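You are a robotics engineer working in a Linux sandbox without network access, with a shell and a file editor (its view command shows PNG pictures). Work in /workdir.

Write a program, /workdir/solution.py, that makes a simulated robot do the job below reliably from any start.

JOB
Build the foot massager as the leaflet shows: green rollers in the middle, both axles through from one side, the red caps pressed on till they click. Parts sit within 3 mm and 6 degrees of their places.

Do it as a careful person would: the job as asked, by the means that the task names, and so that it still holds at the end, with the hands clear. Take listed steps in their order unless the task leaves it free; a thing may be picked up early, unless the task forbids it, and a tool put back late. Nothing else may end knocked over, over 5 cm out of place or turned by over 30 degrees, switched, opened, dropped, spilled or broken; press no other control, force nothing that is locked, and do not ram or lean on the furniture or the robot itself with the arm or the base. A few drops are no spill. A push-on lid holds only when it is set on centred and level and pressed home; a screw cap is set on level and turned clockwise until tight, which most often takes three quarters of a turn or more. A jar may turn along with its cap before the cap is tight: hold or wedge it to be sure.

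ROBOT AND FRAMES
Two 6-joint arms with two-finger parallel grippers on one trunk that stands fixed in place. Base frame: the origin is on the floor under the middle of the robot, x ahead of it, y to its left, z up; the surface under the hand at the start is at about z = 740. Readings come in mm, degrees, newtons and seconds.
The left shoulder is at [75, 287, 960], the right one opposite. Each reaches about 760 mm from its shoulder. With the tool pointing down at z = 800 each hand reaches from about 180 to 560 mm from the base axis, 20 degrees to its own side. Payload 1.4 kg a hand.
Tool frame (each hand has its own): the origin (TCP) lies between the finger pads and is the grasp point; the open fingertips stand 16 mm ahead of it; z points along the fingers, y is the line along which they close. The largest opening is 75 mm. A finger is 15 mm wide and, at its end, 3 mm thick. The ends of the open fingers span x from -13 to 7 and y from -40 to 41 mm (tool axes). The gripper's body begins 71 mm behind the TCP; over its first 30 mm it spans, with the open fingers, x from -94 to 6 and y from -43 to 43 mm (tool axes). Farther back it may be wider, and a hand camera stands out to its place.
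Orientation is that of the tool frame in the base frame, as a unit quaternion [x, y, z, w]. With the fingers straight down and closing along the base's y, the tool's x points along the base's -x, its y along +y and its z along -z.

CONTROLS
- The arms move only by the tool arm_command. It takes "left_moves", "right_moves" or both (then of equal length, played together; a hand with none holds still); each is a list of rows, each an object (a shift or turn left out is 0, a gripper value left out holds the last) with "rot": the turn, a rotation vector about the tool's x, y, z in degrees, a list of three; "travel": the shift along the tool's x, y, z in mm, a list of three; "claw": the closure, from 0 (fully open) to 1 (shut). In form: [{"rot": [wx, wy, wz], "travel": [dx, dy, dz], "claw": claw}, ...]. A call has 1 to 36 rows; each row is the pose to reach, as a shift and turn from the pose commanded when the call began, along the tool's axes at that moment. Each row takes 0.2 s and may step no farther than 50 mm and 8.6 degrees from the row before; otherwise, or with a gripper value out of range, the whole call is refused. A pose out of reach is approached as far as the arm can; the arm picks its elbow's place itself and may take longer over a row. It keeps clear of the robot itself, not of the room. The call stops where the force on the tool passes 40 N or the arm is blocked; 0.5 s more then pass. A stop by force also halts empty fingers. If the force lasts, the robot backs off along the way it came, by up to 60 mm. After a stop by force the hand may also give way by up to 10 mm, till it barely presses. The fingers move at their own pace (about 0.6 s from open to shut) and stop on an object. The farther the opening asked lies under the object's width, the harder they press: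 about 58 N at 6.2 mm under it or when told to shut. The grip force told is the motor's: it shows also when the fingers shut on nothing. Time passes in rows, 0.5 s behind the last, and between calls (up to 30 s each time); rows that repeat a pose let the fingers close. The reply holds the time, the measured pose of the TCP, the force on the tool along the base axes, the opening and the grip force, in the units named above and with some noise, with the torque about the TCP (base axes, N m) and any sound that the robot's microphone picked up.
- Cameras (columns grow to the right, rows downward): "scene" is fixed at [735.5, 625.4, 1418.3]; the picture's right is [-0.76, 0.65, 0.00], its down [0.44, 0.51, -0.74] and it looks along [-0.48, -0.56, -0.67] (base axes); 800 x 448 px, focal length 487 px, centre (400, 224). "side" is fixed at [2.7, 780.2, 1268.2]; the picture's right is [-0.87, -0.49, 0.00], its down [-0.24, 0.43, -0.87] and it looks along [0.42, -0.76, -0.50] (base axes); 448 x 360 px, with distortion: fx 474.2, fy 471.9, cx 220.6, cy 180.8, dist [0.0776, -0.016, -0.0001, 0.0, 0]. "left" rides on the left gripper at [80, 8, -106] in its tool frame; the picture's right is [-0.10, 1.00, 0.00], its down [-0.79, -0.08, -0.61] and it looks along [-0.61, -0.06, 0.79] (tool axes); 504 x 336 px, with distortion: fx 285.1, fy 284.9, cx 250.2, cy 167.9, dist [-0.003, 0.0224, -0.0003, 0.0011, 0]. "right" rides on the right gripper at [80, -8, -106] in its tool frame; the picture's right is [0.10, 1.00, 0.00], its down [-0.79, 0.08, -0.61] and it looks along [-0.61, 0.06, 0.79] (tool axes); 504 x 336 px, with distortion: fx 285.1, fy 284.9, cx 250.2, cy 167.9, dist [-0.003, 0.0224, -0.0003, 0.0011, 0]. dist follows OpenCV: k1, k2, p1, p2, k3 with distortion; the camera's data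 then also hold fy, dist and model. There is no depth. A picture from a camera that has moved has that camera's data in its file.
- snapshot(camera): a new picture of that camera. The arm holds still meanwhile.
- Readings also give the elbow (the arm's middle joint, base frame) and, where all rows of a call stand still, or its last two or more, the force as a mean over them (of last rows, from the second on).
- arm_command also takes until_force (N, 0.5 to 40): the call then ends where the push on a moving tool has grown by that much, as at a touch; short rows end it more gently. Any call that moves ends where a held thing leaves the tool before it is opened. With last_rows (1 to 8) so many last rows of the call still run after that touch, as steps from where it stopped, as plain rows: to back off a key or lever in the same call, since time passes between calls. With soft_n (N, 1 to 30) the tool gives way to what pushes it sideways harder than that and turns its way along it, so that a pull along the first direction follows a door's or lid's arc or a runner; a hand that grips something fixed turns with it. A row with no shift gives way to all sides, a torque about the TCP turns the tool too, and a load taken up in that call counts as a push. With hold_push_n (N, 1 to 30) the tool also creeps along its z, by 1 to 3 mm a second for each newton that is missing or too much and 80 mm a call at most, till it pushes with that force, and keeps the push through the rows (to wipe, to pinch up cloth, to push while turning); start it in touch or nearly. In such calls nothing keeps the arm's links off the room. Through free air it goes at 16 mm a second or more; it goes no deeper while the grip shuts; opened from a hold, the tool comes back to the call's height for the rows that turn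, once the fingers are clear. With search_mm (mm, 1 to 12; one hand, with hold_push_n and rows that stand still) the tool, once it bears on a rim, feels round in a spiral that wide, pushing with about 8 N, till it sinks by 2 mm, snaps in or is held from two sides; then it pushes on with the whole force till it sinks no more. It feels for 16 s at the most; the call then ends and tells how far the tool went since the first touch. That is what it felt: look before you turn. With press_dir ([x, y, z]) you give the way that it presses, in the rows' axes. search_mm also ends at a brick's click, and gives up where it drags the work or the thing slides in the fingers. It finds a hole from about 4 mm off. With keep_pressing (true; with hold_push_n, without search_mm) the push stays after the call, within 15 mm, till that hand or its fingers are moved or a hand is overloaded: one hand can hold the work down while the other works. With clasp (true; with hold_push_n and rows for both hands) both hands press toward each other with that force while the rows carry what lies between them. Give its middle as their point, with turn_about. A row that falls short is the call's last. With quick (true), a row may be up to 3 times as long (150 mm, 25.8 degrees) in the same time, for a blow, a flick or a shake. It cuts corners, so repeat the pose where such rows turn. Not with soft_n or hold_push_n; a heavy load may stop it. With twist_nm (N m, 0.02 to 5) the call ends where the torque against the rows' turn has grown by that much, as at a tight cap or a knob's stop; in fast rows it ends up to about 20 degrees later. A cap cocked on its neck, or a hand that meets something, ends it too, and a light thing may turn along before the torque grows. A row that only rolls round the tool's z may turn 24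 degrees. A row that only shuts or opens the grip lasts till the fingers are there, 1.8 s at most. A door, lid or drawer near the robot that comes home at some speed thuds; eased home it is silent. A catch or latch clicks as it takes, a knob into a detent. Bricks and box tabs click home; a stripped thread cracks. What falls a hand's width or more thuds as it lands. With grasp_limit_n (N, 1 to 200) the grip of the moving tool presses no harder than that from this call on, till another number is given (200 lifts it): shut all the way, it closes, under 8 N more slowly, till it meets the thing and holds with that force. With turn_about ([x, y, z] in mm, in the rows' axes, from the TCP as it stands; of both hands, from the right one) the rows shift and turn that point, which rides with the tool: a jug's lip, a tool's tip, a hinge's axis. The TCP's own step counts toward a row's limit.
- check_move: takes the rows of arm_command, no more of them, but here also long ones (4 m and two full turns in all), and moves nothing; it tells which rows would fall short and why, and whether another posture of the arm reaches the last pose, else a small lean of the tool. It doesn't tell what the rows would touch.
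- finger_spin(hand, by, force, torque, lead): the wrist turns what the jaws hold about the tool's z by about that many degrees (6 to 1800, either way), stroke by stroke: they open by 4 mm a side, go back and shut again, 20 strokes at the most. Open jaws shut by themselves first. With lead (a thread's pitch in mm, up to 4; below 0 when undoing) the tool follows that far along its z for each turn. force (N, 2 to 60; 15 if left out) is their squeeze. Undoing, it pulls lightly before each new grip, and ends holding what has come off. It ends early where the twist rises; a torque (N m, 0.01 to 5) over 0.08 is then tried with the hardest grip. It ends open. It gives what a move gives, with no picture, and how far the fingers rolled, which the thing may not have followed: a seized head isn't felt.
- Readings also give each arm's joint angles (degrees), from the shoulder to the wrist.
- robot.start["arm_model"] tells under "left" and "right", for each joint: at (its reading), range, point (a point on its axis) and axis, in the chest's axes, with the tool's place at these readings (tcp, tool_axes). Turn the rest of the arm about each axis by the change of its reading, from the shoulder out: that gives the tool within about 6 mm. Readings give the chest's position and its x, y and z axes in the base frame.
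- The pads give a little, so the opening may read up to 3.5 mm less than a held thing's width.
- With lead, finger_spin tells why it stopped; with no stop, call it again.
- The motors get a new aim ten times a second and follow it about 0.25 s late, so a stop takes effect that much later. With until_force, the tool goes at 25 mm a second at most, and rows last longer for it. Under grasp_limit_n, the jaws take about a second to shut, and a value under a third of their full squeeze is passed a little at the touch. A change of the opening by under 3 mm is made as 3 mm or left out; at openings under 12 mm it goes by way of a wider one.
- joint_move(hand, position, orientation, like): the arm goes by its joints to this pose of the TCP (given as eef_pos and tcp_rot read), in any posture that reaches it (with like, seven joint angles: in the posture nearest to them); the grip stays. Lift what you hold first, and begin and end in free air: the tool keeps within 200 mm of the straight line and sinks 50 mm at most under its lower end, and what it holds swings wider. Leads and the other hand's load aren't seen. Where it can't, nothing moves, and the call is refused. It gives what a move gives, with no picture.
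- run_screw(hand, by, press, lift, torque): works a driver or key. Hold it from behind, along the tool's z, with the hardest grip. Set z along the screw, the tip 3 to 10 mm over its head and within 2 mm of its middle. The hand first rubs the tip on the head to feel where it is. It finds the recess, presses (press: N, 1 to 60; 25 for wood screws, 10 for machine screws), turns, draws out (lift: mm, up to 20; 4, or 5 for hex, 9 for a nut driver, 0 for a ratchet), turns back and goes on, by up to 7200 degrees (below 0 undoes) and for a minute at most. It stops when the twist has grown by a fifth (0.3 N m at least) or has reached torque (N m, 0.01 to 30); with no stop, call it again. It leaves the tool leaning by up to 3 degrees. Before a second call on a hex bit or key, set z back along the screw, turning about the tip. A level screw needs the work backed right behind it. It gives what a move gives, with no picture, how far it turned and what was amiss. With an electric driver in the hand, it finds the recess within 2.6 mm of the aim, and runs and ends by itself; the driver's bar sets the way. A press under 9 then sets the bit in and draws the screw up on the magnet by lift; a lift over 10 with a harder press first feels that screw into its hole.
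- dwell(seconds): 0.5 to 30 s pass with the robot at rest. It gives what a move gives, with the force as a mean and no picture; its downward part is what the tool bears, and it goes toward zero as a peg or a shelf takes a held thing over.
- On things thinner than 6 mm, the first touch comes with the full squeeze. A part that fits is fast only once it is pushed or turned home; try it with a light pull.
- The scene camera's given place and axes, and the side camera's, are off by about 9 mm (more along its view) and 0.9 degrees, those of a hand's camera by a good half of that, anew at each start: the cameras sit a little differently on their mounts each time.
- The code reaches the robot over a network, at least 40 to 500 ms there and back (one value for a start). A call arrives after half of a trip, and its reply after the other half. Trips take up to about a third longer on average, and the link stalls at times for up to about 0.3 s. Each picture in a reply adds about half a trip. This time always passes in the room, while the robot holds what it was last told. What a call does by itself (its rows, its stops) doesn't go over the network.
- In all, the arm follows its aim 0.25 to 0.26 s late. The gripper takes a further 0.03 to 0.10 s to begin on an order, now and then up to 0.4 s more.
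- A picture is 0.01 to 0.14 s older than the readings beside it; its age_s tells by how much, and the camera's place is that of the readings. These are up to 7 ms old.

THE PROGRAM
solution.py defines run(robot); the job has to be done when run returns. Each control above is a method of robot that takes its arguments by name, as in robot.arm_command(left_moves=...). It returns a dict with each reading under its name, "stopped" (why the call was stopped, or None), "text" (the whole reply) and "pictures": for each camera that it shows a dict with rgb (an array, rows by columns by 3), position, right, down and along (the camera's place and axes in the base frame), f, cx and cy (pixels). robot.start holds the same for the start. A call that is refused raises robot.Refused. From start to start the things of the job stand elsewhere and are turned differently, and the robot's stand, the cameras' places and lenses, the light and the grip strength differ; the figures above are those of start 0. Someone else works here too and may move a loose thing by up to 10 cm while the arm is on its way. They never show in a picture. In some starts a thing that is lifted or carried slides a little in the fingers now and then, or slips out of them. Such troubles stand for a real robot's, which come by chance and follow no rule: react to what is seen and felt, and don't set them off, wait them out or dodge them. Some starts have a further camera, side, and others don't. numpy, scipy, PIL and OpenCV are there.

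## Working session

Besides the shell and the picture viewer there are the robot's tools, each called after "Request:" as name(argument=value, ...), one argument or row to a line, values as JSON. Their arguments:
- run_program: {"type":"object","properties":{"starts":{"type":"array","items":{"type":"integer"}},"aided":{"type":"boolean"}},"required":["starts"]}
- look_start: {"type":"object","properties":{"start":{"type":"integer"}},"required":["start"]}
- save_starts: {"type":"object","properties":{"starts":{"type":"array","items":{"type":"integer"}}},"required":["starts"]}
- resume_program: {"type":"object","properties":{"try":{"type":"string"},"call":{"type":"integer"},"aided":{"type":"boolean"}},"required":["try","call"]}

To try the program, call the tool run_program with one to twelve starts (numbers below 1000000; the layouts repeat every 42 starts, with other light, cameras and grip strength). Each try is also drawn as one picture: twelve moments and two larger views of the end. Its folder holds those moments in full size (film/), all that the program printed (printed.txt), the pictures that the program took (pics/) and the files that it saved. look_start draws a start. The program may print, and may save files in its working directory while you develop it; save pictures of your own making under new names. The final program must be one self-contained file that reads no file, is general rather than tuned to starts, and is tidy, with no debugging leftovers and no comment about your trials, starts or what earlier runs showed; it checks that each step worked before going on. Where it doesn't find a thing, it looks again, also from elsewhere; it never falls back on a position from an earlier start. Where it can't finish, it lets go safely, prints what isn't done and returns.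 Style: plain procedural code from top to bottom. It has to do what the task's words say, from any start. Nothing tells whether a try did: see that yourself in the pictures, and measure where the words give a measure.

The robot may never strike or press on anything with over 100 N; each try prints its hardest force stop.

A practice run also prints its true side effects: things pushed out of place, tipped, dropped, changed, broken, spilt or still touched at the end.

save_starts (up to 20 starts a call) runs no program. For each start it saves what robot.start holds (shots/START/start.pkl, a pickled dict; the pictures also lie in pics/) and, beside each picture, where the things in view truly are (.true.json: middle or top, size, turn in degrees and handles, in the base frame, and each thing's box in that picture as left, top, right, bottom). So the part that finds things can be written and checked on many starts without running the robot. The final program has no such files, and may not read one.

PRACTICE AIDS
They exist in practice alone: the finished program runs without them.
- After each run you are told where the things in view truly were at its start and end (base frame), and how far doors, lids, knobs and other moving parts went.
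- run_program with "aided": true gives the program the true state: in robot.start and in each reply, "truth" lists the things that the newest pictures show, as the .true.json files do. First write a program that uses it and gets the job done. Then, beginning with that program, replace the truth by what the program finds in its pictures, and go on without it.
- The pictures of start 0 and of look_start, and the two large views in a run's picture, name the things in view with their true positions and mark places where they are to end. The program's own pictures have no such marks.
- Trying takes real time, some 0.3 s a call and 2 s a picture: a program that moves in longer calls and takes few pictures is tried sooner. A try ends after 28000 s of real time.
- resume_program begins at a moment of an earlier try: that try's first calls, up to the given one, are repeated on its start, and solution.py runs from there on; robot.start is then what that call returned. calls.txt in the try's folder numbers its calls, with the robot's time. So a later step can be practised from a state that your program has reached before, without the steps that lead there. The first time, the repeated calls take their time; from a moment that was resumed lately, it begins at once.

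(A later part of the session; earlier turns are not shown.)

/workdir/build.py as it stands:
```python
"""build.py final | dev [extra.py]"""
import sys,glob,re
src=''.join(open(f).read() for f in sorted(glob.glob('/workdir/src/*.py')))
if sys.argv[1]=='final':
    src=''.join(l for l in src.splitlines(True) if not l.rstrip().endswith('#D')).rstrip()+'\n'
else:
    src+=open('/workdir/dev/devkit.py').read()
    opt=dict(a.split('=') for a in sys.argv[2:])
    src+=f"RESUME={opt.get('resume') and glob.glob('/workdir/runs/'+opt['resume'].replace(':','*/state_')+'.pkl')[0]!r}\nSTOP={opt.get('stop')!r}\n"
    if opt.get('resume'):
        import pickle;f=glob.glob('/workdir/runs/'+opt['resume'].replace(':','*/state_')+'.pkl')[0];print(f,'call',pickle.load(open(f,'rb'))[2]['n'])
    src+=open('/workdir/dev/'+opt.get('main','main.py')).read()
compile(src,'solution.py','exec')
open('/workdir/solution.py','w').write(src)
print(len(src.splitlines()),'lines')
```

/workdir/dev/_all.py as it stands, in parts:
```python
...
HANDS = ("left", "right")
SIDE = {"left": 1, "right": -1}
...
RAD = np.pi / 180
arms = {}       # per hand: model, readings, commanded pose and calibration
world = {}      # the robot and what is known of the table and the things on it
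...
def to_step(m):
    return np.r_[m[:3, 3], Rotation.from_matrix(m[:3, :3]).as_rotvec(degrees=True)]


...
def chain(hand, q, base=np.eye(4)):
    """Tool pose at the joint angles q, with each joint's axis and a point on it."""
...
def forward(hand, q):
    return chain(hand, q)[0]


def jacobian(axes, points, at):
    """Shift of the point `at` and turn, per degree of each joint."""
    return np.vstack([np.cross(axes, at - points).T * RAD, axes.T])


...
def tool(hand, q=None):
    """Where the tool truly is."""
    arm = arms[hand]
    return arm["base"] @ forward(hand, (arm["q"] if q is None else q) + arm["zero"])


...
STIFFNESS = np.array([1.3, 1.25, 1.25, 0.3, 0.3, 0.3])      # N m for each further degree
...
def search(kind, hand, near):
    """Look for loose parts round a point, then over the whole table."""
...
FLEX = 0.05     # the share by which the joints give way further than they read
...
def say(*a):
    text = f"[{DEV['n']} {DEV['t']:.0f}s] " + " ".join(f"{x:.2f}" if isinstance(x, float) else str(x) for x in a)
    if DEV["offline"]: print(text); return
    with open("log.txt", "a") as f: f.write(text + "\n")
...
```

Request:
run_program(
  starts=[0],
)

```text
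start 0: the program ran to its end; ended at 39 s after 18 calls; force stops 0; side effects: none; picture: runs/058_start0/film.png
truly, at the start (base frame, mm): massager frame middle [426.0, 309.0, 767.0], turned 79.0 degrees; ribbed roller middle [426.0, -170.0, 772.0], turned 65.0 degrees; studded roller middle [426.0, -310.0, 772.0], turned -96.0 degrees; ribbed roller middle [351.0, -240.0, 772.0], turned -145.0 degrees; ribbed roller middle [351.0, -310.0, 772.0], turned -158.0 degrees; studded roller middle [351.0, -170.0, 772.0], turned -12.0 degrees; ribbed roller middle [426.0, -240.0, 772.0], turned -96.0 degrees; steel axle middle [254.0, 271.0, 760.0], turned 0.0 degrees; steel axle middle [308.0, 271.0, 760.0], turned 0.0 degrees; axle cap middle [291.0, -211.0, 761.0], turned 90.0 degrees; axle cap middle [291.0, -271.0, 761.0], turned 90.0 degrees; leaflet middle [659.0, 95.0, 873.0], turned -93.0 degrees
truly, at the end (base frame, mm): massager frame middle [426.0, 309.0, 767.0], turned 79.0 degrees; ribbed roller middle [426.0, -170.0, 772.0], turned 65.0 degrees; studded roller middle [426.0, -310.0, 772.0], turned -96.0 degrees; ribbed roller middle [351.0, -240.0, 772.0], turned -145.0 degrees; ribbed roller middle [351.0, -310.0, 772.0], turned -158.0 degrees; studded roller middle [351.0, -170.0, 772.0], turned -12.0 degrees; ribbed roller middle [426.0, -240.0, 772.0], turned -96.0 degrees; steel axle middle [254.0, 271.0, 760.0], turned 0.0 degrees; steel axle middle [308.0, 271.0, 760.0], turned 0.0 degrees; axle cap middle [291.0, -211.0, 761.0], turned 90.0 degrees; axle cap middle [291.0, -271.0, 761.0], turned 90.0 degrees; leaflet middle [659.0, 95.0, 873.0], turned -93.0 degrees
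plain True [0.  0.  0.9 0.1 0.2 0.1] droop [-0.  -0.1  0.1 -0.1  0.  -0. ]
plain True [ 0.8  0.5 -1.5  0.   0.2  0.1] droop [ 0.  -0.1  0.1 -0.2  0.   0. ]
into the other arm False [296.4 -48.8 967.2] [299.6 -45.3 968.1]
after short True [-0.2 -2.4  2.1  0.1 -0.2 -0.2] droop [ 0.1  0.  -0.1 -0.   0.   0.2]
into the other arm False [299.4 -47.7 968.4] [299.  -42.8 967.5]
after short True [ 0.7 -2.5  1.6  0.2 -0.2  0. ] droop [ 0.2  0.1 -0.4  0.1  0.   0.2]
both False
after both True [ 4.4 -3.1 -2.3  0.1  0.2 -0.6] droop [ 0.2  0.4 -0.6 -0.1  0.   0.4]
left True [ 3.4  3.4 -2.  -0.   0.1 -0.3]
corrupted False [  7.3 -74.4 -21.8   0.4  -0.1   3.1] droop [ 0.2  0.4 -0.6 -0.1  0.   0.4]
again True [ 4.5 -0.5  2.1 -0.2  0.1  0.5] droop [ 0.2  0.7 -1.   0.1  0.   0.2]
again True [ 2.  -2.3  2.7  0.1  0.4 -0.4] droop [ 0.2  0.7 -1.   0.1  0.   0.4]
limits [[-148.0, 173.0], [-88.0, 118.0], [2.0, 175.0], [-88.0, 88.0], [2.0, 178.0], [-118.0, 118.0]]
to the stop False [ 28.3   8.6  97.9  64.9 177.1  19.3]
up True [ 28.2   6.7  89.9  67.4 176.5  12.1] 5.744470734403421
end True [ 2.6 -0.2  0.2 -0.2  0.4 -0.1] droop [ 0.2  0.8 -1.2  0.1  0.2  0.5]
```

```bash
cd /workdir && python3 build.py dev
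```

```text
2438 lines
```

Request:
run_program(
  starts=[191,10,37,182],
)

```text
start 191: the program ran to its end; ended at 1223 s after 827 calls; force stops 0; side effects: none; picture: runs/059_start191/film.png
truly, at the start (base frame, mm): massager frame middle [528.0, -15.0, 767.0], turned 88.0 degrees; ribbed roller middle [576.0, -170.0, 772.0], turned 65.0 degrees; studded roller middle [576.0, -310.0, 772.0], turned -96.0 degrees; ribbed roller middle [501.0, -240.0, 772.0], turned -145.0 degrees; ribbed roller middle [501.0, -310.0, 772.0], turned -158.0 degrees; studded roller middle [501.0, -170.0, 772.0], turned -12.0 degrees; ribbed roller middle [576.0, -240.0, 772.0], turned -96.0 degrees; steel axle middle [404.0, 271.0, 760.0], turned 0.0 degrees; steel axle middle [458.0, 271.0, 760.0], turned 0.0 degrees; axle cap middle [441.0, -211.0, 761.0], turned 90.0 degrees; axle cap middle [441.0, -271.0, 761.0], turned 90.0 degrees
truly, at the end (base frame, mm): massager frame middle [393.0, -7.0, 767.0], turned 87.0 degrees; ribbed roller middle [428.0, 32.0, 774.0], turned -3.0 degrees; studded roller middle [360.0, -6.0, 775.0], turned 177.0 degrees; ribbed roller middle [424.0, -51.0, 774.0], turned -3.0 degrees; ribbed roller middle [358.0, -48.0, 775.0], turned 177.0 degrees; studded roller middle [426.0, -9.0, 774.0], turned -3.0 degrees; ribbed roller middle [362.0, 36.0, 775.0], turned 177.0 degrees; steel axle middle [426.0, -6.0, 775.0], turned -3.0 degrees; steel axle middle [360.0, -3.0, 775.0], turned -3.0 degrees; axle cap middle [422.0, -96.0, 775.0], turned 177.0 degrees; axle cap middle [356.0, -92.0, 775.0], turned 177.0 degrees
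BUILT

start 10: the program ran to its end; ended at 1248 s after 761 calls; force stops 0; side effects: none; picture: runs/059_start10/film.png
truly, at the start (base frame, mm): massager frame middle [487.0, -1.0, 767.0], turned -104.0 degrees; ribbed roller middle [576.0, -220.0, 772.0], turned 65.0 degrees; studded roller middle [576.0, -360.0, 772.0], turned -96.0 degrees; ribbed roller middle [501.0, -290.0, 772.0], turned -145.0 degrees; ribbed roller middle [501.0, -360.0, 772.0], turned -158.0 degrees; studded roller middle [501.0, -220.0, 772.0], turned -12.0 degrees; ribbed roller middle [576.0, -290.0, 772.0], turned -96.0 degrees; steel axle middle [404.0, 221.0, 760.0], turned 0.0 degrees; steel axle middle [458.0, 221.0, 760.0], turned 0.0 degrees; axle cap middle [441.0, -261.0, 761.0], turned 90.0 degrees; axle cap middle [441.0, -321.0, 761.0], turned 90.0 degrees
truly, at the end (base frame, mm): massager frame middle [388.0, -56.0, 767.0], turned -90.0 degrees; ribbed roller middle [421.0, -15.0, 774.0], turned 0.0 degrees; studded roller middle [355.0, -57.0, 774.0], turned -180.0 degrees; ribbed roller middle [421.0, -98.0, 774.0], turned 0.0 degrees; ribbed roller middle [355.0, -98.0, 774.0], turned -180.0 degrees; studded roller middle [421.0, -56.0, 774.0], turned 0.0 degrees; ribbed roller middle [355.0, -16.0, 774.0], turned -180.0 degrees; steel axle middle [355.0, -53.0, 775.0], turned 0.0 degrees; steel axle middle [421.0, -53.0, 775.0], turned 0.0 degrees; axle cap middle [421.0, -142.0, 775.0], turned 0.0 degrees; axle cap middle [355.0, -142.0, 775.0], turned -180.0 degrees
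BUILT

start 37: the program ran to its end; ended at 1178 s after 789 calls; force stops 0; side effects: none; picture: runs/059_start37/film.png
truly, at the start (base frame, mm): massager frame middle [524.0, 300.0, 767.0], turned -82.0 degrees; ribbed roller middle [476.0, -70.0, 772.0], turned 65.0 degrees; studded roller middle [476.0, -210.0, 772.0], turned -96.0 degrees; ribbed roller middle [401.0, -140.0, 772.0], turned -145.0 degrees; ribbed roller middle [401.0, -210.0, 772.0], turned -158.0 degrees; studded roller middle [401.0, -70.0, 772.0], turned -12.0 degrees; ribbed roller middle [476.0, -140.0, 772.0], turned -96.0 degrees; steel axle middle [304.0, 371.0, 760.0], turned 0.0 degrees; steel axle middle [358.0, 371.0, 760.0], turned 0.0 degrees; axle cap middle [341.0, -111.0, 761.0], turned 90.0 degrees; axle cap middle [341.0, -171.0, 761.0], turned 90.0 degrees; leaflet middle [744.0, 168.0, 873.0], turned -96.0 degrees
truly, at the end (base frame, mm): massager frame middle [323.0, 84.0, 767.0], turned -88.0 degrees; ribbed roller middle [355.0, 124.0, 774.0], turned 2.0 degrees; studded roller middle [290.0, 82.0, 774.0], turned 2.0 degrees; ribbed roller middle [357.0, 42.0, 774.0], turned 2.0 degrees; ribbed roller middle [291.0, 40.0, 774.0], turned 2.0 degrees; studded roller middle [356.0, 84.0, 774.0], turned 2.0 degrees; ribbed roller middle [289.0, 121.0, 774.0], turned 2.0 degrees; steel axle middle [290.0, 85.0, 775.0], turned 2.0 degrees; steel axle middle [356.0, 87.0, 775.0], turned 2.0 degrees; axle cap middle [358.0, -3.0, 775.0], turned -178.0 degrees; axle cap middle [292.0, -5.0, 775.0], turned -178.0 degrees
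BUILT

start 182: the program ran to its end; ended at 1458 s after 794 calls; force stops 0; side effects: none; picture: runs/059_start182/film.png
truly, at the start (base frame, mm): massager frame middle [480.0, 1.0, 767.0], turned 72.0 degrees; ribbed roller middle [576.0, -220.0, 772.0], turned 65.0 degrees; studded roller middle [576.0, -360.0, 772.0], turned -96.0 degrees; ribbed roller middle [501.0, -290.0, 772.0], turned -145.0 degrees; ribbed roller middle [501.0, -360.0, 772.0], turned -158.0 degrees; studded roller middle [501.0, -220.0, 772.0], turned -12.0 degrees; ribbed roller middle [576.0, -290.0, 772.0], turned -96.0 degrees; steel axle middle [404.0, 221.0, 760.0], turned 0.0 degrees; steel axle middle [458.0, 221.0, 760.0], turned 0.0 degrees; axle cap middle [441.0, -261.0, 761.0], turned 90.0 degrees; axle cap middle [438.0, -363.0, 759.0], turned -80.0 degrees
truly, at the end (base frame, mm): massager frame middle [381.0, -58.0, 767.0], turned 90.0 degrees; ribbed roller middle [415.0, -17.0, 774.0], turned 180.0 degrees; studded roller middle [348.0, -58.0, 774.0], turned 180.0 degrees; ribbed roller middle [414.0, -100.0, 774.0], turned 180.0 degrees; ribbed roller middle [348.0, -100.0, 774.0], turned 180.0 degrees; studded roller middle [414.0, -58.0, 774.0], turned 180.0 degrees; ribbed roller middle [349.0, -17.0, 774.0], turned 180.0 degrees; steel axle middle [349.0, -55.0, 775.0], turned 0.0 degrees; steel axle middle [414.0, -55.0, 775.0], turned 0.0 degrees; axle cap middle [414.0, -145.0, 775.0], turned 180.0 degrees; axle cap middle [348.0, -144.0, 775.0], turned 0.0 degrees
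BUILT
```

```bash
cd /workdir; for d in runs/059_*; do echo == $d; grep -E "MISHAP|HALT|ASTRAY|TEXT|relay|work place" $d/log.txt | cut -c1-210; echo "squeezes:"; grep -B1 "eased" $d/log.txt | grep squeeze | cut -c1-230; done
```

```text
== runs/059_start10
[49 99s] work place [450. -60.] -115.00 10.01 3.34 8
[521 839s] work place [380. -60.] -90.00 2.24 2.24 8
[614 1011s] TEXT ['heard: snap']
[665 1098s] TEXT ['heard: snap']
squeezes:
[614 1011s] squeeze 24 True [ 5.9 -1.2 -3.7  0.5  1.2 -0.3] [-8.  -1.   0.  -0.4 -1.1 -0.1] 3.84 [-16.9   1.9   6.6] [20.8 -2.3  0.6] [4.9 5.5]
[665 1098s] squeeze 20 True [ 3.3 -0.3 -3.7  0.4  1.2 -0.1] [-6.2 -1.4  0.4 -0.3 -0.8  0.1] 1.39 [-13.8   1.7   4.8] [15.6 -0.6 -1.4] [3.4 3.3]
== runs/059_start182
[49 106s] work place [470. -60.] -110.00 11.56 4.12 8
[536 969s] work place [390. -60.] -90.00 3.71 3.71 8
[625 1155s] TEXT ['heard: snap']
[683 1260s] TEXT ['heard: snap']
squeezes:
[625 1155s] squeeze 24 True [ 3.2 -2.6 -4.6  0.2  1.6 -0.1] [-7.8 -0.2  0.6  0.3 -0.9  0.4] 1.18 [-20.   -0.9   9.8] [18.6  3.  -0.4] [5.4 5. ]
[683 1260s] squeeze 18 True [ 3.2 -2.9 -3.6  0.4  1.1 -0.4] [-6.5 -1.1  0.5 -0.2 -0.6  0.1] -0.29 [-12.   -2.    4.3] [13.5  0.5  0.4] [3.2 3.2]
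== runs/059_start191
[49 90s] work place [420.   0.] -120.00 10.61 4.14 8
[547 804s] work place [380. -10.] -90.00 2.35 2.35 8
[650 970s] TEXT ['heard: snap']
[708 1055s] TEXT ['heard: snap']
squeezes:
[650 970s] squeeze 28 True [ 7.6 -0.4 -3.1  0.4  0.9 -0.3] [-7.7  0.4  0.7  0.1 -1.3 -0.1] 4.58 [-19.2  -1.2   2.2] [25.6 -2.3  3.2] [5.6 6.7]
[708 1055s] squeeze 24 True [ 6.   0.1 -2.3  0.6  0.8 -0.3] [-7.8 -0.1  0.3 -0.1 -1.1  0.1] 1.25 [-16.4  -0.4   2.7] [21.6 -3.   1.9] [4.2 4.4]
== runs/059_start37
[45 87s] work place [350.  90.] -110.00 5.35 4.66 8
[107 206s] work place [400.  70.] -100.00 6.37 5.02 8
[553 820s] work place [310.  80.] -90.00 4.49 4.49 8
[641 964s] TEXT ['heard: snap']
[694 1044s] TEXT ['heard: snap']
squeezes:
[641 964s] squeeze 22 True [ 2.9 -1.2 -1.7  0.1  0.7 -0.2] [-5.7  1.3  0.3  0.7 -0.8  0. ] 0.95 [-18.6   2.9   1.5] [17.  -0.4  1.7] [4.2 4. ]
[694 1044s] squeeze 20 True [ 2.6 -2.1 -1.8 -0.1  0.6 -0.3] [-4.8  1.6 -0.7  0.4 -0.6 -0.2] -0.11 [-13.5  -2.1   0. ] [14.3  1.1  1.9] [2.6 2.9]
```

```bash
cd /workdir && python3 - <<'EOF'
s=open('dev/main.py').read()
pre='''
_squeeze, _clicked = squeeze, clicked
def squeeze(*a):
    global clicked
    clicked = lambda: False
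    try: return _squeeze(*a)
    finally: clicked = _clicked
'''
open('dev/main_hard.py','w').write(pre+s)
EOF
python3 build.py dev main=main_hard.py resume=059_start191:squared
```

```text
/workdir/runs/059_start191/state_squared.pkl call 586
2445 lines
```

Request:
resume_program(
  try="059_start191",
  call=586,
)

```text
start 191: the program ran to its end; ended at 1185 s after 212 calls; force stops 0; side effects: none; picture: runs/060_start191/film.png
truly, at the start (base frame, mm): massager frame middle [528.0, -15.0, 767.0], turned 88.0 degrees; ribbed roller middle [576.0, -170.0, 772.0], turned 65.0 degrees; studded roller middle [576.0, -310.0, 772.0], turned -96.0 degrees; ribbed roller middle [501.0, -240.0, 772.0], turned -145.0 degrees; ribbed roller middle [501.0, -310.0, 772.0], turned -158.0 degrees; studded roller middle [501.0, -170.0, 772.0], turned -12.0 degrees; ribbed roller middle [576.0, -240.0, 772.0], turned -96.0 degrees; steel axle middle [404.0, 271.0, 760.0], turned 0.0 degrees; steel axle middle [458.0, 271.0, 760.0], turned 0.0 degrees; axle cap middle [441.0, -211.0, 761.0], turned 90.0 degrees; axle cap middle [441.0, -271.0, 761.0], turned 90.0 degrees
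truly, at the end (base frame, mm): massager frame middle [392.0, -6.0, 767.0], turned 88.0 degrees; ribbed roller middle [427.0, 35.0, 774.0], turned -2.0 degrees; studded roller middle [359.0, -6.0, 774.0], turned 178.0 degrees; ribbed roller middle [424.0, -50.0, 774.0], turned -2.0 degrees; ribbed roller middle [358.0, -47.0, 774.0], turned 178.0 degrees; studded roller middle [425.0, -8.0, 774.0], turned -2.0 degrees; ribbed roller middle [361.0, 36.0, 774.0], turned 178.0 degrees; steel axle middle [425.0, -5.0, 775.0], turned -2.0 degrees; steel axle middle [359.0, -2.0, 775.0], turned -2.0 degrees; axle cap middle [422.0, -94.0, 775.0], turned 177.0 degrees; axle cap middle [356.0, -92.0, 775.0], turned 178.0 degrees
BUILT
```

```bash
cd /workdir; grep -E "MISHAP|HALT|ASTRAY|TEXT|eased|squeeze (3[6-9]|4)" runs/060_start191/log.txt | cut -c1-230; python3 build.py final && cp solution.py final_v3.py && grep -nE "#D|say\(|dump\(|show\(|DEV|truth" solution.py; awk 'length>120' solution.py; python3 -m pyflakes solution.py 2>&1 | head
```

```text
[625 945s] squeeze 4 True [ 2.4 -0.9  0.3  0.2 -0.1 -0.2] [-5.3  0.9  1.7  0.5  0.8  0.5] -3.71 [-2.   0.9 -0.7] [ 2.9 -1.  -0.9] [0.8 0.7]
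[637 957s] TEXT ['heard: snap']
[639 959s] HALT None ['right hand out of reach, approached as far as the arm can: row 1 (row 1: the arm would meet the other arm; short by 8.0 mm and 2.0 degrees)']
[640 962s] eased [ 7.3 -4.4 -4.6  0.2  1.3 -0.8] [-8.2  0.   1.3  0.3 -1.4  0.2] [0.6, 1.8, 0.4] [-0.5, -2.0, 0.9]
[684 1032s] squeeze 4 True [ 0.2 -0.1 -0.2  0.  -0.  -0. ] [-3.4 -0.1  1.2  0.1  0.7  0.4] -9.36 [-1.9 -0.5  1.2] [ 2.8 -1.6 -1.7] [0.9 0.7]
[694 1041s] TEXT ['heard: snap']
[700 1047s] squeeze 36 True [ 6.1  0.  -3.8  0.4  0.9 -0.2] [-8.2 -0.1 -0.3  0.1 -1.  -0.1] 1.77 [-21.8   3.9   1.6] [28.2  0.3  1.1] [5.4 6.5]
[701 1048s] squeeze 38 True [ 6.   0.3 -3.6  0.4  0.9 -0.2] [-8.4 -0.1 -0.2  0.1 -1.  -0.1] 1.83 [-23.1   2.2   1.7] [29.9  0.   0.2] [5.7 6.9]
[702 1049s] squeeze 40 True [ 5.9  0.4 -3.8  0.5  1.  -0.2] [-8.5  0.3 -0.3  0.2 -1.  -0.1] 1.88 [-25.3   1.    1. ] [30.2 -1.2  0.4] [5.9 7.2]
[703 1050s] squeeze 42 True [ 5.9  0.2 -3.9  0.5  1.  -0.2] [-8.6  0.4 -0.5  0.2 -1.  -0.2] 2.02 [-26.    0.2   1.7] [32.1 -0.5  1.7] [6.2 7.5]
[704 1051s] HALT None ['left hand out of reach, approached as far as the arm can: row 1 (row 1: the arm would meet the other arm; short by 4.0 mm and 1.0 degrees)']
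[704 1051s] squeeze 44 False [11.9 -1.3  1.   0.9  0.  -0.9] [-16.8   1.3   3.3   0.7   0.5   0.7] 15.78 [-25.5   3.5   2.4] [32.4  1.6  1.5] [6.3 7.8]
[705 1054s] eased [ 6.2 -5.7 -4.6  0.1  1.2 -1. ] [-9.6 -2.8  0.4 -0.3 -1.1  0.4] [-3.3, 2.7, 0.3] [-1.7, -2.5, 1.3]
2282 lines
python3.13: No module named pyflakes
```

```bash
cd /workdir && python3 - <<'EOF'
import glob,re,collections
import numpy as np
F=collections.defaultdict(list)
for f in sorted(glob.glob('runs/0[3-5]*/log.txt')):
    L=open(f).read().split('\n'); s=f.split('/')[1]
    for i,l in enumerate(L):
        if 'heard: snap' in l or 'heard: click' in l:
            m=[x for x in L[i:i+3] if ' squeeze ' in x]
            if m: F[s].append(int(m[0].split()[3]))
        if 'HALT' in l and 'other arm' in l:
            m=[x for x in L[max(0,i-2):i+3] if ' squeeze ' in x]
            if m: print('halt',s,m[-1].split()[3:5], l[-90:])
a=np.array([x for v in F.values() for x in v]); print(len(a),np.percentile(a,[0,10,50,75,90,95,99,100]))
print(sorted(collections.Counter(a.tolist()).items()))
for s,v in F.items():
    if max(v)>=32: print(s,v,[l[:70] for l in open(f'runs/{s}/log.txt') if 'work place' in l][-1:])
EOF
grep -E "squeeze|strain|HALT" runs/060_start191/log.txt | sed -n 1,20p | cut -c1-200
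```

```text
halt 039_start10 ['28', 'False'] rm can: row 1 (row 1: the arm would meet the other arm; short by 7.0 mm and 2.0 degrees)']
halt 039_start10 ['4', 'False'] rm can: row 1 (row 1: the arm would meet the other arm; short by 9.0 mm and 2.0 degrees)']
122 [16.  20.  24.  26.  30.  33.9 40.  40. ]
[(16, 2), (18, 8), (20, 18), (22, 27), (24, 19), (26, 19), (28, 13), (30, 5), (32, 4), (34, 1), (36, 2), (38, 1), (40, 3)]
039_start8 [24, 32] ['[466 767s] work place [300. -50.] -95.00 0.00 0.00 8\n']
040_start17 [22, 40] ['[48 100s] work place [350. 120.] -110.00 12.84 7.18 8\n']
040_start24 [30, 36] ['[49 97s] work place [350.  80.] -105.00 3.93 3.93 8\n']
041_start17 [22, 38] ['[48 101s] work place [350. 120.] -110.00 12.82 7.22 8\n']
041_start19 [26, 32] ['[468 701s] work place [320. -50.] -95.00 0.33 0.33 8\n']
041_start31 [20, 32] ['[578 860s] work place [330.  90.] -90.00 3.87 3.87 8\n']
042_start26 [40, 24] ['[49 96s] work place [330.  90.] -110.00 3.78 3.77 8\n']
042_start44 [24, 32] ['[49 101s] work place [360.  40.] -105.00 2.97 2.97 8\n']
047_start17 [20, 40] ['[48 100s] work place [350. 120.] -110.00 12.91 7.22 8\n']
047_start5 [22, 36] ['[48 106s] work place [340. 130.] -110.00 8.94 6.77 8\n']
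048_start9 [34, 24] ['[548 1126s] work place [310.  80.] -90.00 3.47 3.47 8\n']
[624 944s] strain left 0.20 [  8.3   0.5  -2.1  -6.6 -10.5  -0. ]
[624 944s] strain right 0.10 [  8.2  -0.9  -3.2  -8.9 -14.9  -0.3]
[625 945s] squeeze 4 True [ 2.4 -0.9  0.3  0.2 -0.1 -0.2] [-5.3  0.9  1.7  0.5  0.8  0.5] -3.71 [-2.   0.9 -0.7] [ 2.9 -1.  -0.9] [0.8 0.7]
[626 946s] squeeze 6 True [ 4.2 -0.8  0.2  0.2 -0.1 -0.2] [-5.7  0.8  1.6  0.3  0.4 -0. ] -1.39 [-4.4 -1.8 -0.8] [ 5.2 -2.6 -0.4] [1.5 1.8]
[627 947s] squeeze 8 True [ 4.4 -0.5 -0.7  0.2  0.2 -0.1] [-6.   0.8  1.   0.4 -0.3 -0. ] -0.75 [-7.9 -3.5  0.7] [ 7.1 -0.8  0.4] [2.  2.2]
[628 948s] squeeze 10 True [ 4.9 -0.8 -1.5  0.2  0.4 -0.1] [-6.1  0.9  0.9  0.4 -0.5 -0.1] -0.20 [-7.5 -2.9 -0.2] [ 9.  -1.8  0.5] [2.4 2.7]
[629 949s] squeeze 12 True [ 5.2 -0.4 -2.2  0.2  0.6 -0. ] [-6.   0.9  0.9  0.4 -0.8 -0. ] 0.17 [-8.6  0.1 -0.3] [10.5 -2.2 -0.7] [2.7 3.2]
[630 950s] squeeze 14 True [ 5.3 -0.5 -2.4  0.3  0.6 -0.1] [-6.5  1.1  0.7  0.3 -1.  -0.1] 0.84 [-9.8  0.3  0.4] [12.5 -0.8  0.7] [3.1 3.6]
[631 951s] squeeze 16 True [ 5.4 -0.3 -3.3  0.3  0.8 -0. ] [-6.7  1.2  0.9  0.3 -0.9 -0.1] 1.11 [-12.1  -0.2   1. ] [14.6 -1.2  1.2] [3.5 4.1]
[632 952s] squeeze 18 True [ 5.6 -0.2 -3.1  0.3  0.7 -0. ] [-6.8  1.2  0.8  0.3 -1.  -0.2] 1.39 [-13.6  -0.6   2.8] [16.3 -1.8  2.6] [3.9 4.6]
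[633 953s] squeeze 20 True [ 5.7 -0.5 -3.4  0.4  0.8 -0.1] [-6.8  1.1  0.9  0.5 -1.1  0.1] 1.56 [-14.   -1.5   1.4] [17.7 -1.4  1.2] [4.3 5.1]
[634 954s] squeeze 22 True [ 6.2 -0.4 -3.3  0.4  0.8 -0.1] [-6.9  1.2  0.8  0.5 -1.1  0. ] 2.14 [-14.9  -0.4   2.3] [18.8 -0.8  0.7] [4.6 5.5]
[635 955s] squeeze 24 True [ 6.3 -0.4 -3.6  0.5  1.  -0.1] [-7.3  1.3  0.7  0.5 -1.1  0. ] 2.69 [-16.5  -0.1   2.9] [21.7 -3.8  1.7] [4.9 6. ]
[636 956s] squeeze 26 True [ 6.8 -0.3 -3.5  0.6  0.9 -0.2] [-7.5  1.3  0.9  0.5 -1.1  0. ] 3.26 [-17.9  -1.6   1.1] [23.8 -0.5  1.5] [5.3 6.5]
[637 957s] squeeze 28 True [ 6.8 -0.2 -3.6  0.5  1.  -0.2] [-8.2  1.9  0.9  0.6 -1.1 -0.1] 4.04 [-19.5  -0.8   1.8] [24.2  0.5  3.1] [5.7 6.9]
[638 958s] squeeze 30 True [ 7.  -0.2 -4.1  0.5  1.1 -0.2] [-8.3  1.5  1.   0.5 -1.1 -0.1] 4.30 [-21.3  -1.5   4.2] [27.8 -3.3  1.4] [6.  7.5]
[639 959s] HALT None ['right hand out of reach, approached as far as the arm can: row 1 (row 1: the arm would meet the other arm; short by 8.0 mm and 2.0 degrees)']
[639 959s] squeeze 32 False [12.3 -2.6 -0.7  0.6  0.4 -0.8] [-14.1   1.7   3.2   0.8  -0.3   0.5] 15.28 [-22.1  -1.    2.4] [28.5 -1.2  2.4] [6.4 7.4]
[683 1031s] strain left 0.20 [  6.8   0.   -3.   -7.6 -10.   -0. ]
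[683 1031s] strain right 0.10 [  6.6  -1.3  -4.2 -10.5 -14.1  -0.1]
```

```bash
cd /workdir && python3 - <<'EOF'
s=open('dev/main.py').read()
pre='''
_squeeze = squeeze
def squeeze(point, way, span):
    effects = {}
    for hand in HANDS:
        arm = arms[hand]
        _, axes, points = chain(hand, arm["q"] + arm["zero"], arm["base"])
        effects[hand] = jacobian(axes, points, point)[:3]
    first = True
    for dl, dr in ((0, 0), (0.1, 0.1), (0.2, 0.1), (0.2, 0.2), (0.3, 0.3), (0.4, 0.4), (0.5, 0.5), (0.6, 0.6), (0.6, 0), (0, 0.6), (0.4, -0.2), (-0.2, 0.4)):
        moves, leads, cmds = {}, [], {}
        for hand, down in zip(HANDS, (dl, dr)):
            arm = arms[hand]
            give = (SIDE[hand] * way - (0, 0, down)) @ effects[hand] / RAD / 1000 / STIFFNESS
            leads.append(norm(effects[hand] @ give))
            cmds[hand] = [forward(hand, arm["q"] + arm["droop"] + (1 + FLEX) * force * give) for force in range(2, 62, 2)]
            steps = [to_step(inv(arm["command"]) @ c) for c in cmds[hand]]
            moves[hand + "_moves"] = [dict(travel=s[:3].tolist(), rot=s[3:].tolist()) for s in steps]
        r = world["robot"].robot.check_move(**moves)
        if first: print(r["text"][:1500]); first = False
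        rows = [int(x) for x in re.findall(r"rows? (\\d+)", r["text"])]
        k = min(rows, default=30) - 1
        print(dl, dr, np.array(leads), "limit", 2 * k, "cmd gap", (cmds["right"][k] - cmds["left"][k])[:3, 3], "now", (tool("right") - tool("left"))[:3, 3], re.findall(r"would [a-z' ]+", r["text"])[:2])
    return _squeeze(point, way, span)
'''
open('dev/main_lim.py','w').write(pre+s)
EOF
python3 build.py dev main=main_lim.py resume=059_start191:squared stop=cap-1
```

```text
/workdir/runs/059_start191/state_squared.pkl call 586
2462 lines
```

Request:
resume_program(
  try="059_start191",
  call=586,
)

```text
start 191: the program ran to its end; ended at 1064 s after 138 calls; force stops 0; side effects: none; picture: runs/061_start191/film.png
truly, at the start (base frame, mm): massager frame middle [528.0, -15.0, 767.0], turned 88.0 degrees; ribbed roller middle [576.0, -170.0, 772.0], turned 65.0 degrees; studded roller middle [576.0, -310.0, 772.0], turned -96.0 degrees; ribbed roller middle [501.0, -240.0, 772.0], turned -145.0 degrees; ribbed roller middle [501.0, -310.0, 772.0], turned -158.0 degrees; studded roller middle [501.0, -170.0, 772.0], turned -12.0 degrees; ribbed roller middle [576.0, -240.0, 772.0], turned -96.0 degrees; steel axle middle [404.0, 271.0, 760.0], turned 0.0 degrees; steel axle middle [458.0, 271.0, 760.0], turned 0.0 degrees; axle cap middle [441.0, -211.0, 761.0], turned 90.0 degrees; axle cap middle [441.0, -271.0, 761.0], turned 90.0 degrees
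truly, at the end (base frame, mm): massager frame middle [393.0, -7.0, 767.0], turned 87.0 degrees; ribbed roller middle [427.0, 27.0, 774.0], turned -3.0 degrees; studded roller middle [360.0, -9.0, 774.0], turned 177.0 degrees; ribbed roller middle [424.0, -51.0, 774.0], turned -3.0 degrees; ribbed roller middle [358.0, -48.0, 774.0], turned 177.0 degrees; studded roller middle [425.0, -12.0, 774.0], turned -3.0 degrees; ribbed roller middle [361.0, 30.0, 774.0], turned 177.0 degrees; steel axle middle [426.0, -6.0, 775.0], turned -3.0 degrees; steel axle middle [360.0, -3.0, 775.0], turned -3.0 degrees; axle cap middle [422.0, -96.0, 775.0], turned 177.0 degrees; axle cap middle [356.0, -93.0, 775.0], turned 177.0 degrees
.3 [3.5 3.6] limit 32 cmd gap [ 5.2 32.3 22.3] now [  -5.3 -203.2    7.3] ['would fall short', 'would meet the other arm']
0.4 0.4 [3.1 3.4] limit 34 cmd gap [ 5.9 23.6 29.2] now [  -5.3 -203.2    7.3] ['would fall short', 'would meet the other arm']
0.5 0.5 [3.  3.3] limit 36 cmd gap [ 7.1 11.2 35.9] now [  -5.3 -203.2    7.3] ['would fall short', 'would meet the other arm']
0.6 0.6 [3.2 3.2] limit 58 cmd gap [ 7.9 65.  64.7] now [  -5.3 -203.2    7.3] []
0.6 0 [3.2 4.4] limit 28 cmd gap [ 43.1 -13.4 103.2] now [  -5.3 -203.2    7.3] ['would fall short', 'would meet the other arm']
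0 0.6 [5.3 3.2] limit 58 cmd gap [ -34.   191.2 -149.2] now [  -5.3 -203.2    7.3] []
0.4 -0.2 [3.1 5.1] limit 58 cmd gap [ 34.5 187.2 217.7] now [  -5.3 -203.2    7.3] []
-0.2 0.4 [6.9 3.4] limit 58 cmd gap [  -4.7  228.8 -184.7] now [  -5.3 -203.2    7.3] []
left hand would fall short: row 19, 20, 21 (row 19: the arm would meet the other arm; short by 5.0 mm and 1.0 degrees; no clear posture reaches the last pose from here)
right hand would fall short: row 20, 21 (row 20: the arm would meet the other arm; short by 9.0 mm and 2.0 degrees; no clear posture reaches the last pose from here; it does with the tool turned by [-6.0, -10.0, -28.0] degrees about the base axes)
0 0 [5.2 4.3] limit 36 cmd gap [ 8.7 84.9  3.8] now [  -5.2 -205.3    5.5] ['would fall short', 'would meet the other arm']
0.1 0.1 [4.5 4. ] limit 38 cmd gap [ 8.  79.8 12.6] now [  -5.2 -205.3    5.5] ['would fall short', 'would meet the other arm']
0.2 0.1 [3.7 4. ] limit 58 cmd gap [ 11.4 172.5  58.3] now [  -5.2 -205.3    5.5] []
0.2 0.2 [3.7 3.7] limit 58 cmd gap [  6.9 165.3  33.9] now [  -5.2 -205.3    5.5] []
0.3 0.3 [3.1 3.4] limit 42 cmd gap [ 7.9 60.2 31.1] now [  -5.2 -205.3    5.5] ['would fall short', 'would meet the other arm']
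0.4 0.4 [2.5 3.1] limit 44 cmd gap [ 8.9 44.9 40.2] now [  -5.2 -205.3    5.5] ['would fall short', 'would meet the other arm']
0.5 0.5 [2.2 2.8] limit 58 cmd gap [ 9.5 71.5 63.6] now [  -5.2 -205.3    5.5] []
0.6 0.6 [2.2 2.6] limit 58 cmd gap [12.8 32.8 69.1] now [  -5.2 -205.3    5.5] []
0.6 0 [2.2 4.3] limit 34 cmd gap [ 46.8  -8.9 115.9] now [  -5.2 -205.3    5.5] ['would fall short', 'would meet the other arm']
0 0.6 [5.2 2.6] limit 58 cmd gap [ -23.3  153.9 -131.4] now [  -5.2 -205.3    5.5] []
0.4 -0.2 [2.5 5. ] limit 58 cmd gap [ 30.4 146.6 202.9] now [  -5.2 -205.3    5.5] []
-0.2 0.4 [6.8 3.1] limit 58 cmd gap [   3.   188.3 -164.8] now [  -5.2 -205.3    5.5] []
```

```bash
cd /workdir && python3 - <<'EOF'
import glob,re,collections
import numpy as np
R=collections.defaultdict(list)
for f in sorted(glob.glob('runs/0[3-5]*/log.txt')):
    L=open(f).read().split('\n'); d={}
    for i,l in enumerate(L):
        m=re.search(r'strain (\w+) ([\d.]+) \[',l)
        if m: d[m[1]]=float(m[2])
        if ('heard: snap' in l) and len(d)==2:
            m=[x for x in L[i:i+3] if ' squeeze ' in x]
            if m: R[(d['left'],d['right'])].append(int(m[0].split()[3]))
for k in sorted(R): print(k,sorted(R[k]))
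s=open('dev/main.py').read()
pre='''
_squeeze = squeeze
def squeeze(point, way, span):
    effects = {}
    for hand in HANDS:
        arm = arms[hand]
        _, axes, points = chain(hand, arm["q"] + arm["zero"], arm["base"])
        effects[hand] = jacobian(axes, points, point)[:3]
    for dl in np.arange(0, 0.65, 0.1):
        row = []
        for dr in np.arange(0, 0.65, 0.1):
            moves, leads = {}, []
            for hand, down in zip(HANDS, (dl, dr)):
                arm = arms[hand]
                give = (SIDE[hand] * way - (0, 0, down)) @ effects[hand] / RAD / 1000 / STIFFNESS
                leads.append(norm(effects[hand] @ give))
                steps = [to_step(inv(arm["command"]) @ forward(hand, arm["q"] + arm["droop"] + (1 + FLEX) * force * give)) for force in range(2, 50, 2)]
                moves[hand + "_moves"] = [dict(travel=s[:3].tolist(), rot=s[3:].tolist()) for s in steps]
            r = world["robot"].robot.check_move(**moves)
            row.append(2 * min((int(x) for x in re.findall(r"short: row (\\d+)", r["text"])), default=25) - 2)
        say("GRID", dl, leads[0], row, give[0])
    say("GRID", r["text"], list(r))
    return _squeeze(point, way, span)
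'''
open('dev/main_lim.py','w').write(pre+s)
EOF
python3 build.py dev main=main_lim.py resume=059_start191:squared stop=cap-1
```

```text
(0.0, 0.3) [20, 22, 22, 22, 22, 22, 26, 28, 32, 34]
(0.0, 0.4) [20, 20, 22, 22, 24, 28]
(0.0, 0.5) [20, 22, 22, 28, 32]
(0.0, 0.6) [22, 24, 26, 28, 36, 36, 38, 40, 40]
(0.1, 0.2) [18, 20, 20, 20, 22, 24, 24, 24, 26, 26, 26]
(0.1, 0.3) [20, 24, 26, 26, 26]
(0.1, 0.4) [24, 28]
(0.1, 0.5) [20, 20, 22, 22, 26, 30, 30]
(0.1, 0.6) [40]
(0.2, 0.0) [18, 18, 20, 20, 22, 22, 22, 22, 24, 24, 26, 26, 26, 28, 28, 32]
(0.2, 0.1) [16, 18, 20, 20, 22, 22, 22, 24, 24, 26, 26, 26, 28, 30, 32]
(0.2, 0.2) [18, 22, 24, 24, 28, 30]
(0.2, 0.3) [22]
(0.3, 0.0) [16, 18, 18, 18, 20, 20, 20, 20, 22, 22, 22, 22, 22, 24, 24, 24, 24, 24, 24, 26, 26, 26, 28, 28, 28, 30]
(0.3, 0.1) [26, 28]
/workdir/runs/059_start191/state_squared.pkl call 586
2461 lines
```

Request:
resume_program(
  try="059_start191",
  call=586,
)

```text
start 191: the program ran to its end; ended at 1073 s after 215 calls; force stops 0; side effects: none; picture: runs/062_start191/film.png
truly, at the start (base frame, mm): massager frame middle [528.0, -15.0, 767.0], turned 88.0 degrees; ribbed roller middle [576.0, -170.0, 772.0], turned 65.0 degrees; studded roller middle [576.0, -310.0, 772.0], turned -96.0 degrees; ribbed roller middle [501.0, -240.0, 772.0], turned -145.0 degrees; ribbed roller middle [501.0, -310.0, 772.0], turned -158.0 degrees; studded roller middle [501.0, -170.0, 772.0], turned -12.0 degrees; ribbed roller middle [576.0, -240.0, 772.0], turned -96.0 degrees; steel axle middle [404.0, 271.0, 760.0], turned 0.0 degrees; steel axle middle [458.0, 271.0, 760.0], turned 0.0 degrees; axle cap middle [441.0, -211.0, 761.0], turned 90.0 degrees; axle cap middle [441.0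, -271.0, 761.0], turned 90.0 degrees
truly, at the end (base frame, mm): massager frame middle [393.0, -7.0, 767.0], turned 88.0 degrees; ribbed roller middle [427.0, 27.0, 774.0], turned -2.0 degrees; studded roller middle [360.0, -9.0, 774.0], turned 178.0 degrees; ribbed roller middle [424.0, -51.0, 774.0], turned -2.0 degrees; ribbed roller middle [358.0, -48.0, 774.0], turned 178.0 degrees; studded roller middle [426.0, -12.0, 774.0], turned -2.0 degrees; ribbed roller middle [361.0, 30.0, 774.0], turned 178.0 degrees; steel axle middle [426.0, -6.0, 775.0], turned -2.0 degrees; steel axle middle [360.0, -3.0, 775.0], turned -2.0 degrees; axle cap middle [422.0, -95.0, 775.0], turned 177.0 degrees; axle cap middle [356.0, -93.0, 775.0], turned 177.0 degrees
```

```bash
cd /workdir && grep -E "GRID|strain|snap" runs/062*/log.txt | cut -c1-300; python3 build.py dev main=main_lim.py resume=059_start10:squared stop=cap-1
```

```text
[625 946s] GRID 0.00 5.35 [30, 48, 48, 30, 48, 30, 30] 0.28
[625 946s] GRID 0.10 4.64 [30, 30, 32, 30, 48, 32, 48] 0.28
[625 946s] GRID 0.20 4.00 [28, 48, 32, 34, 48, 32, 48] 0.28
[625 946s] GRID 0.30 3.48 [48, 48, 32, 48, 48, 36, 48] 0.28
[625 946s] GRID 0.40 3.14 [48, 28, 48, 48, 48, 48, 48] 0.28
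[625 946s] GRID 0.50 3.03 [48, 28, 48, 48, 48, 48, 48] 0.28
[625 946s] GRID 0.60 3.19 [28, 28, 48, 30, 48, 34, 48] 0.28
[625 946s] GRID every row is in reach ['stopped', 'text', 'every row is in reach', 'pictures']
[625 946s] strain left 0.20 [  8.4   0.5  -2.1  -6.6 -10.5  -0.1]
[625 946s] strain right 0.10 [  8.2  -0.9  -3.2  -8.8 -14.8  -0.1]
[639 963s] TEXT ['heard: snap']
[680 1032s] GRID 0.00 5.19 [48, 36, 48, 48, 38, 38, 48] 0.22
[680 1032s] GRID 0.10 4.43 [48, 38, 48, 38, 40, 48, 48] 0.22
[680 1032s] GRID 0.20 3.70 [48, 48, 40, 40, 48, 42, 48] 0.22
[680 1032s] GRID 0.30 3.05 [48, 36, 48, 42, 42, 46, 48] 0.22
[680 1032s] GRID 0.40 2.52 [48, 48, 48, 48, 48, 48, 48] 0.22
[680 1032s] GRID 0.50 2.21 [48, 48, 48, 38, 48, 44, 48] 0.22
[680 1032s] GRID 0.60 2.22 [48, 36, 48, 48, 48, 48, 46] 0.22
[680 1032s] GRID left hand would fall short: row 24 (row 24: the arm would meet the other arm; short by 3.0 mm and 1.0 degrees; another posture of the arm reaches the last pose) ['stopped', 'text', 'left hand would fall short', 'pictures']
[680 1032s] strain left 0.20 [  6.8   0.   -2.9  -7.7 -10.   -0. ]
[680 1032s] strain right 0.10 [  6.6  -1.3  -4.2 -10.5 -14.1   0. ]
[691 1047s] TEXT ['heard: snap']
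/workdir/runs/059_start10/state_squared.pkl call 563
2461 lines
```

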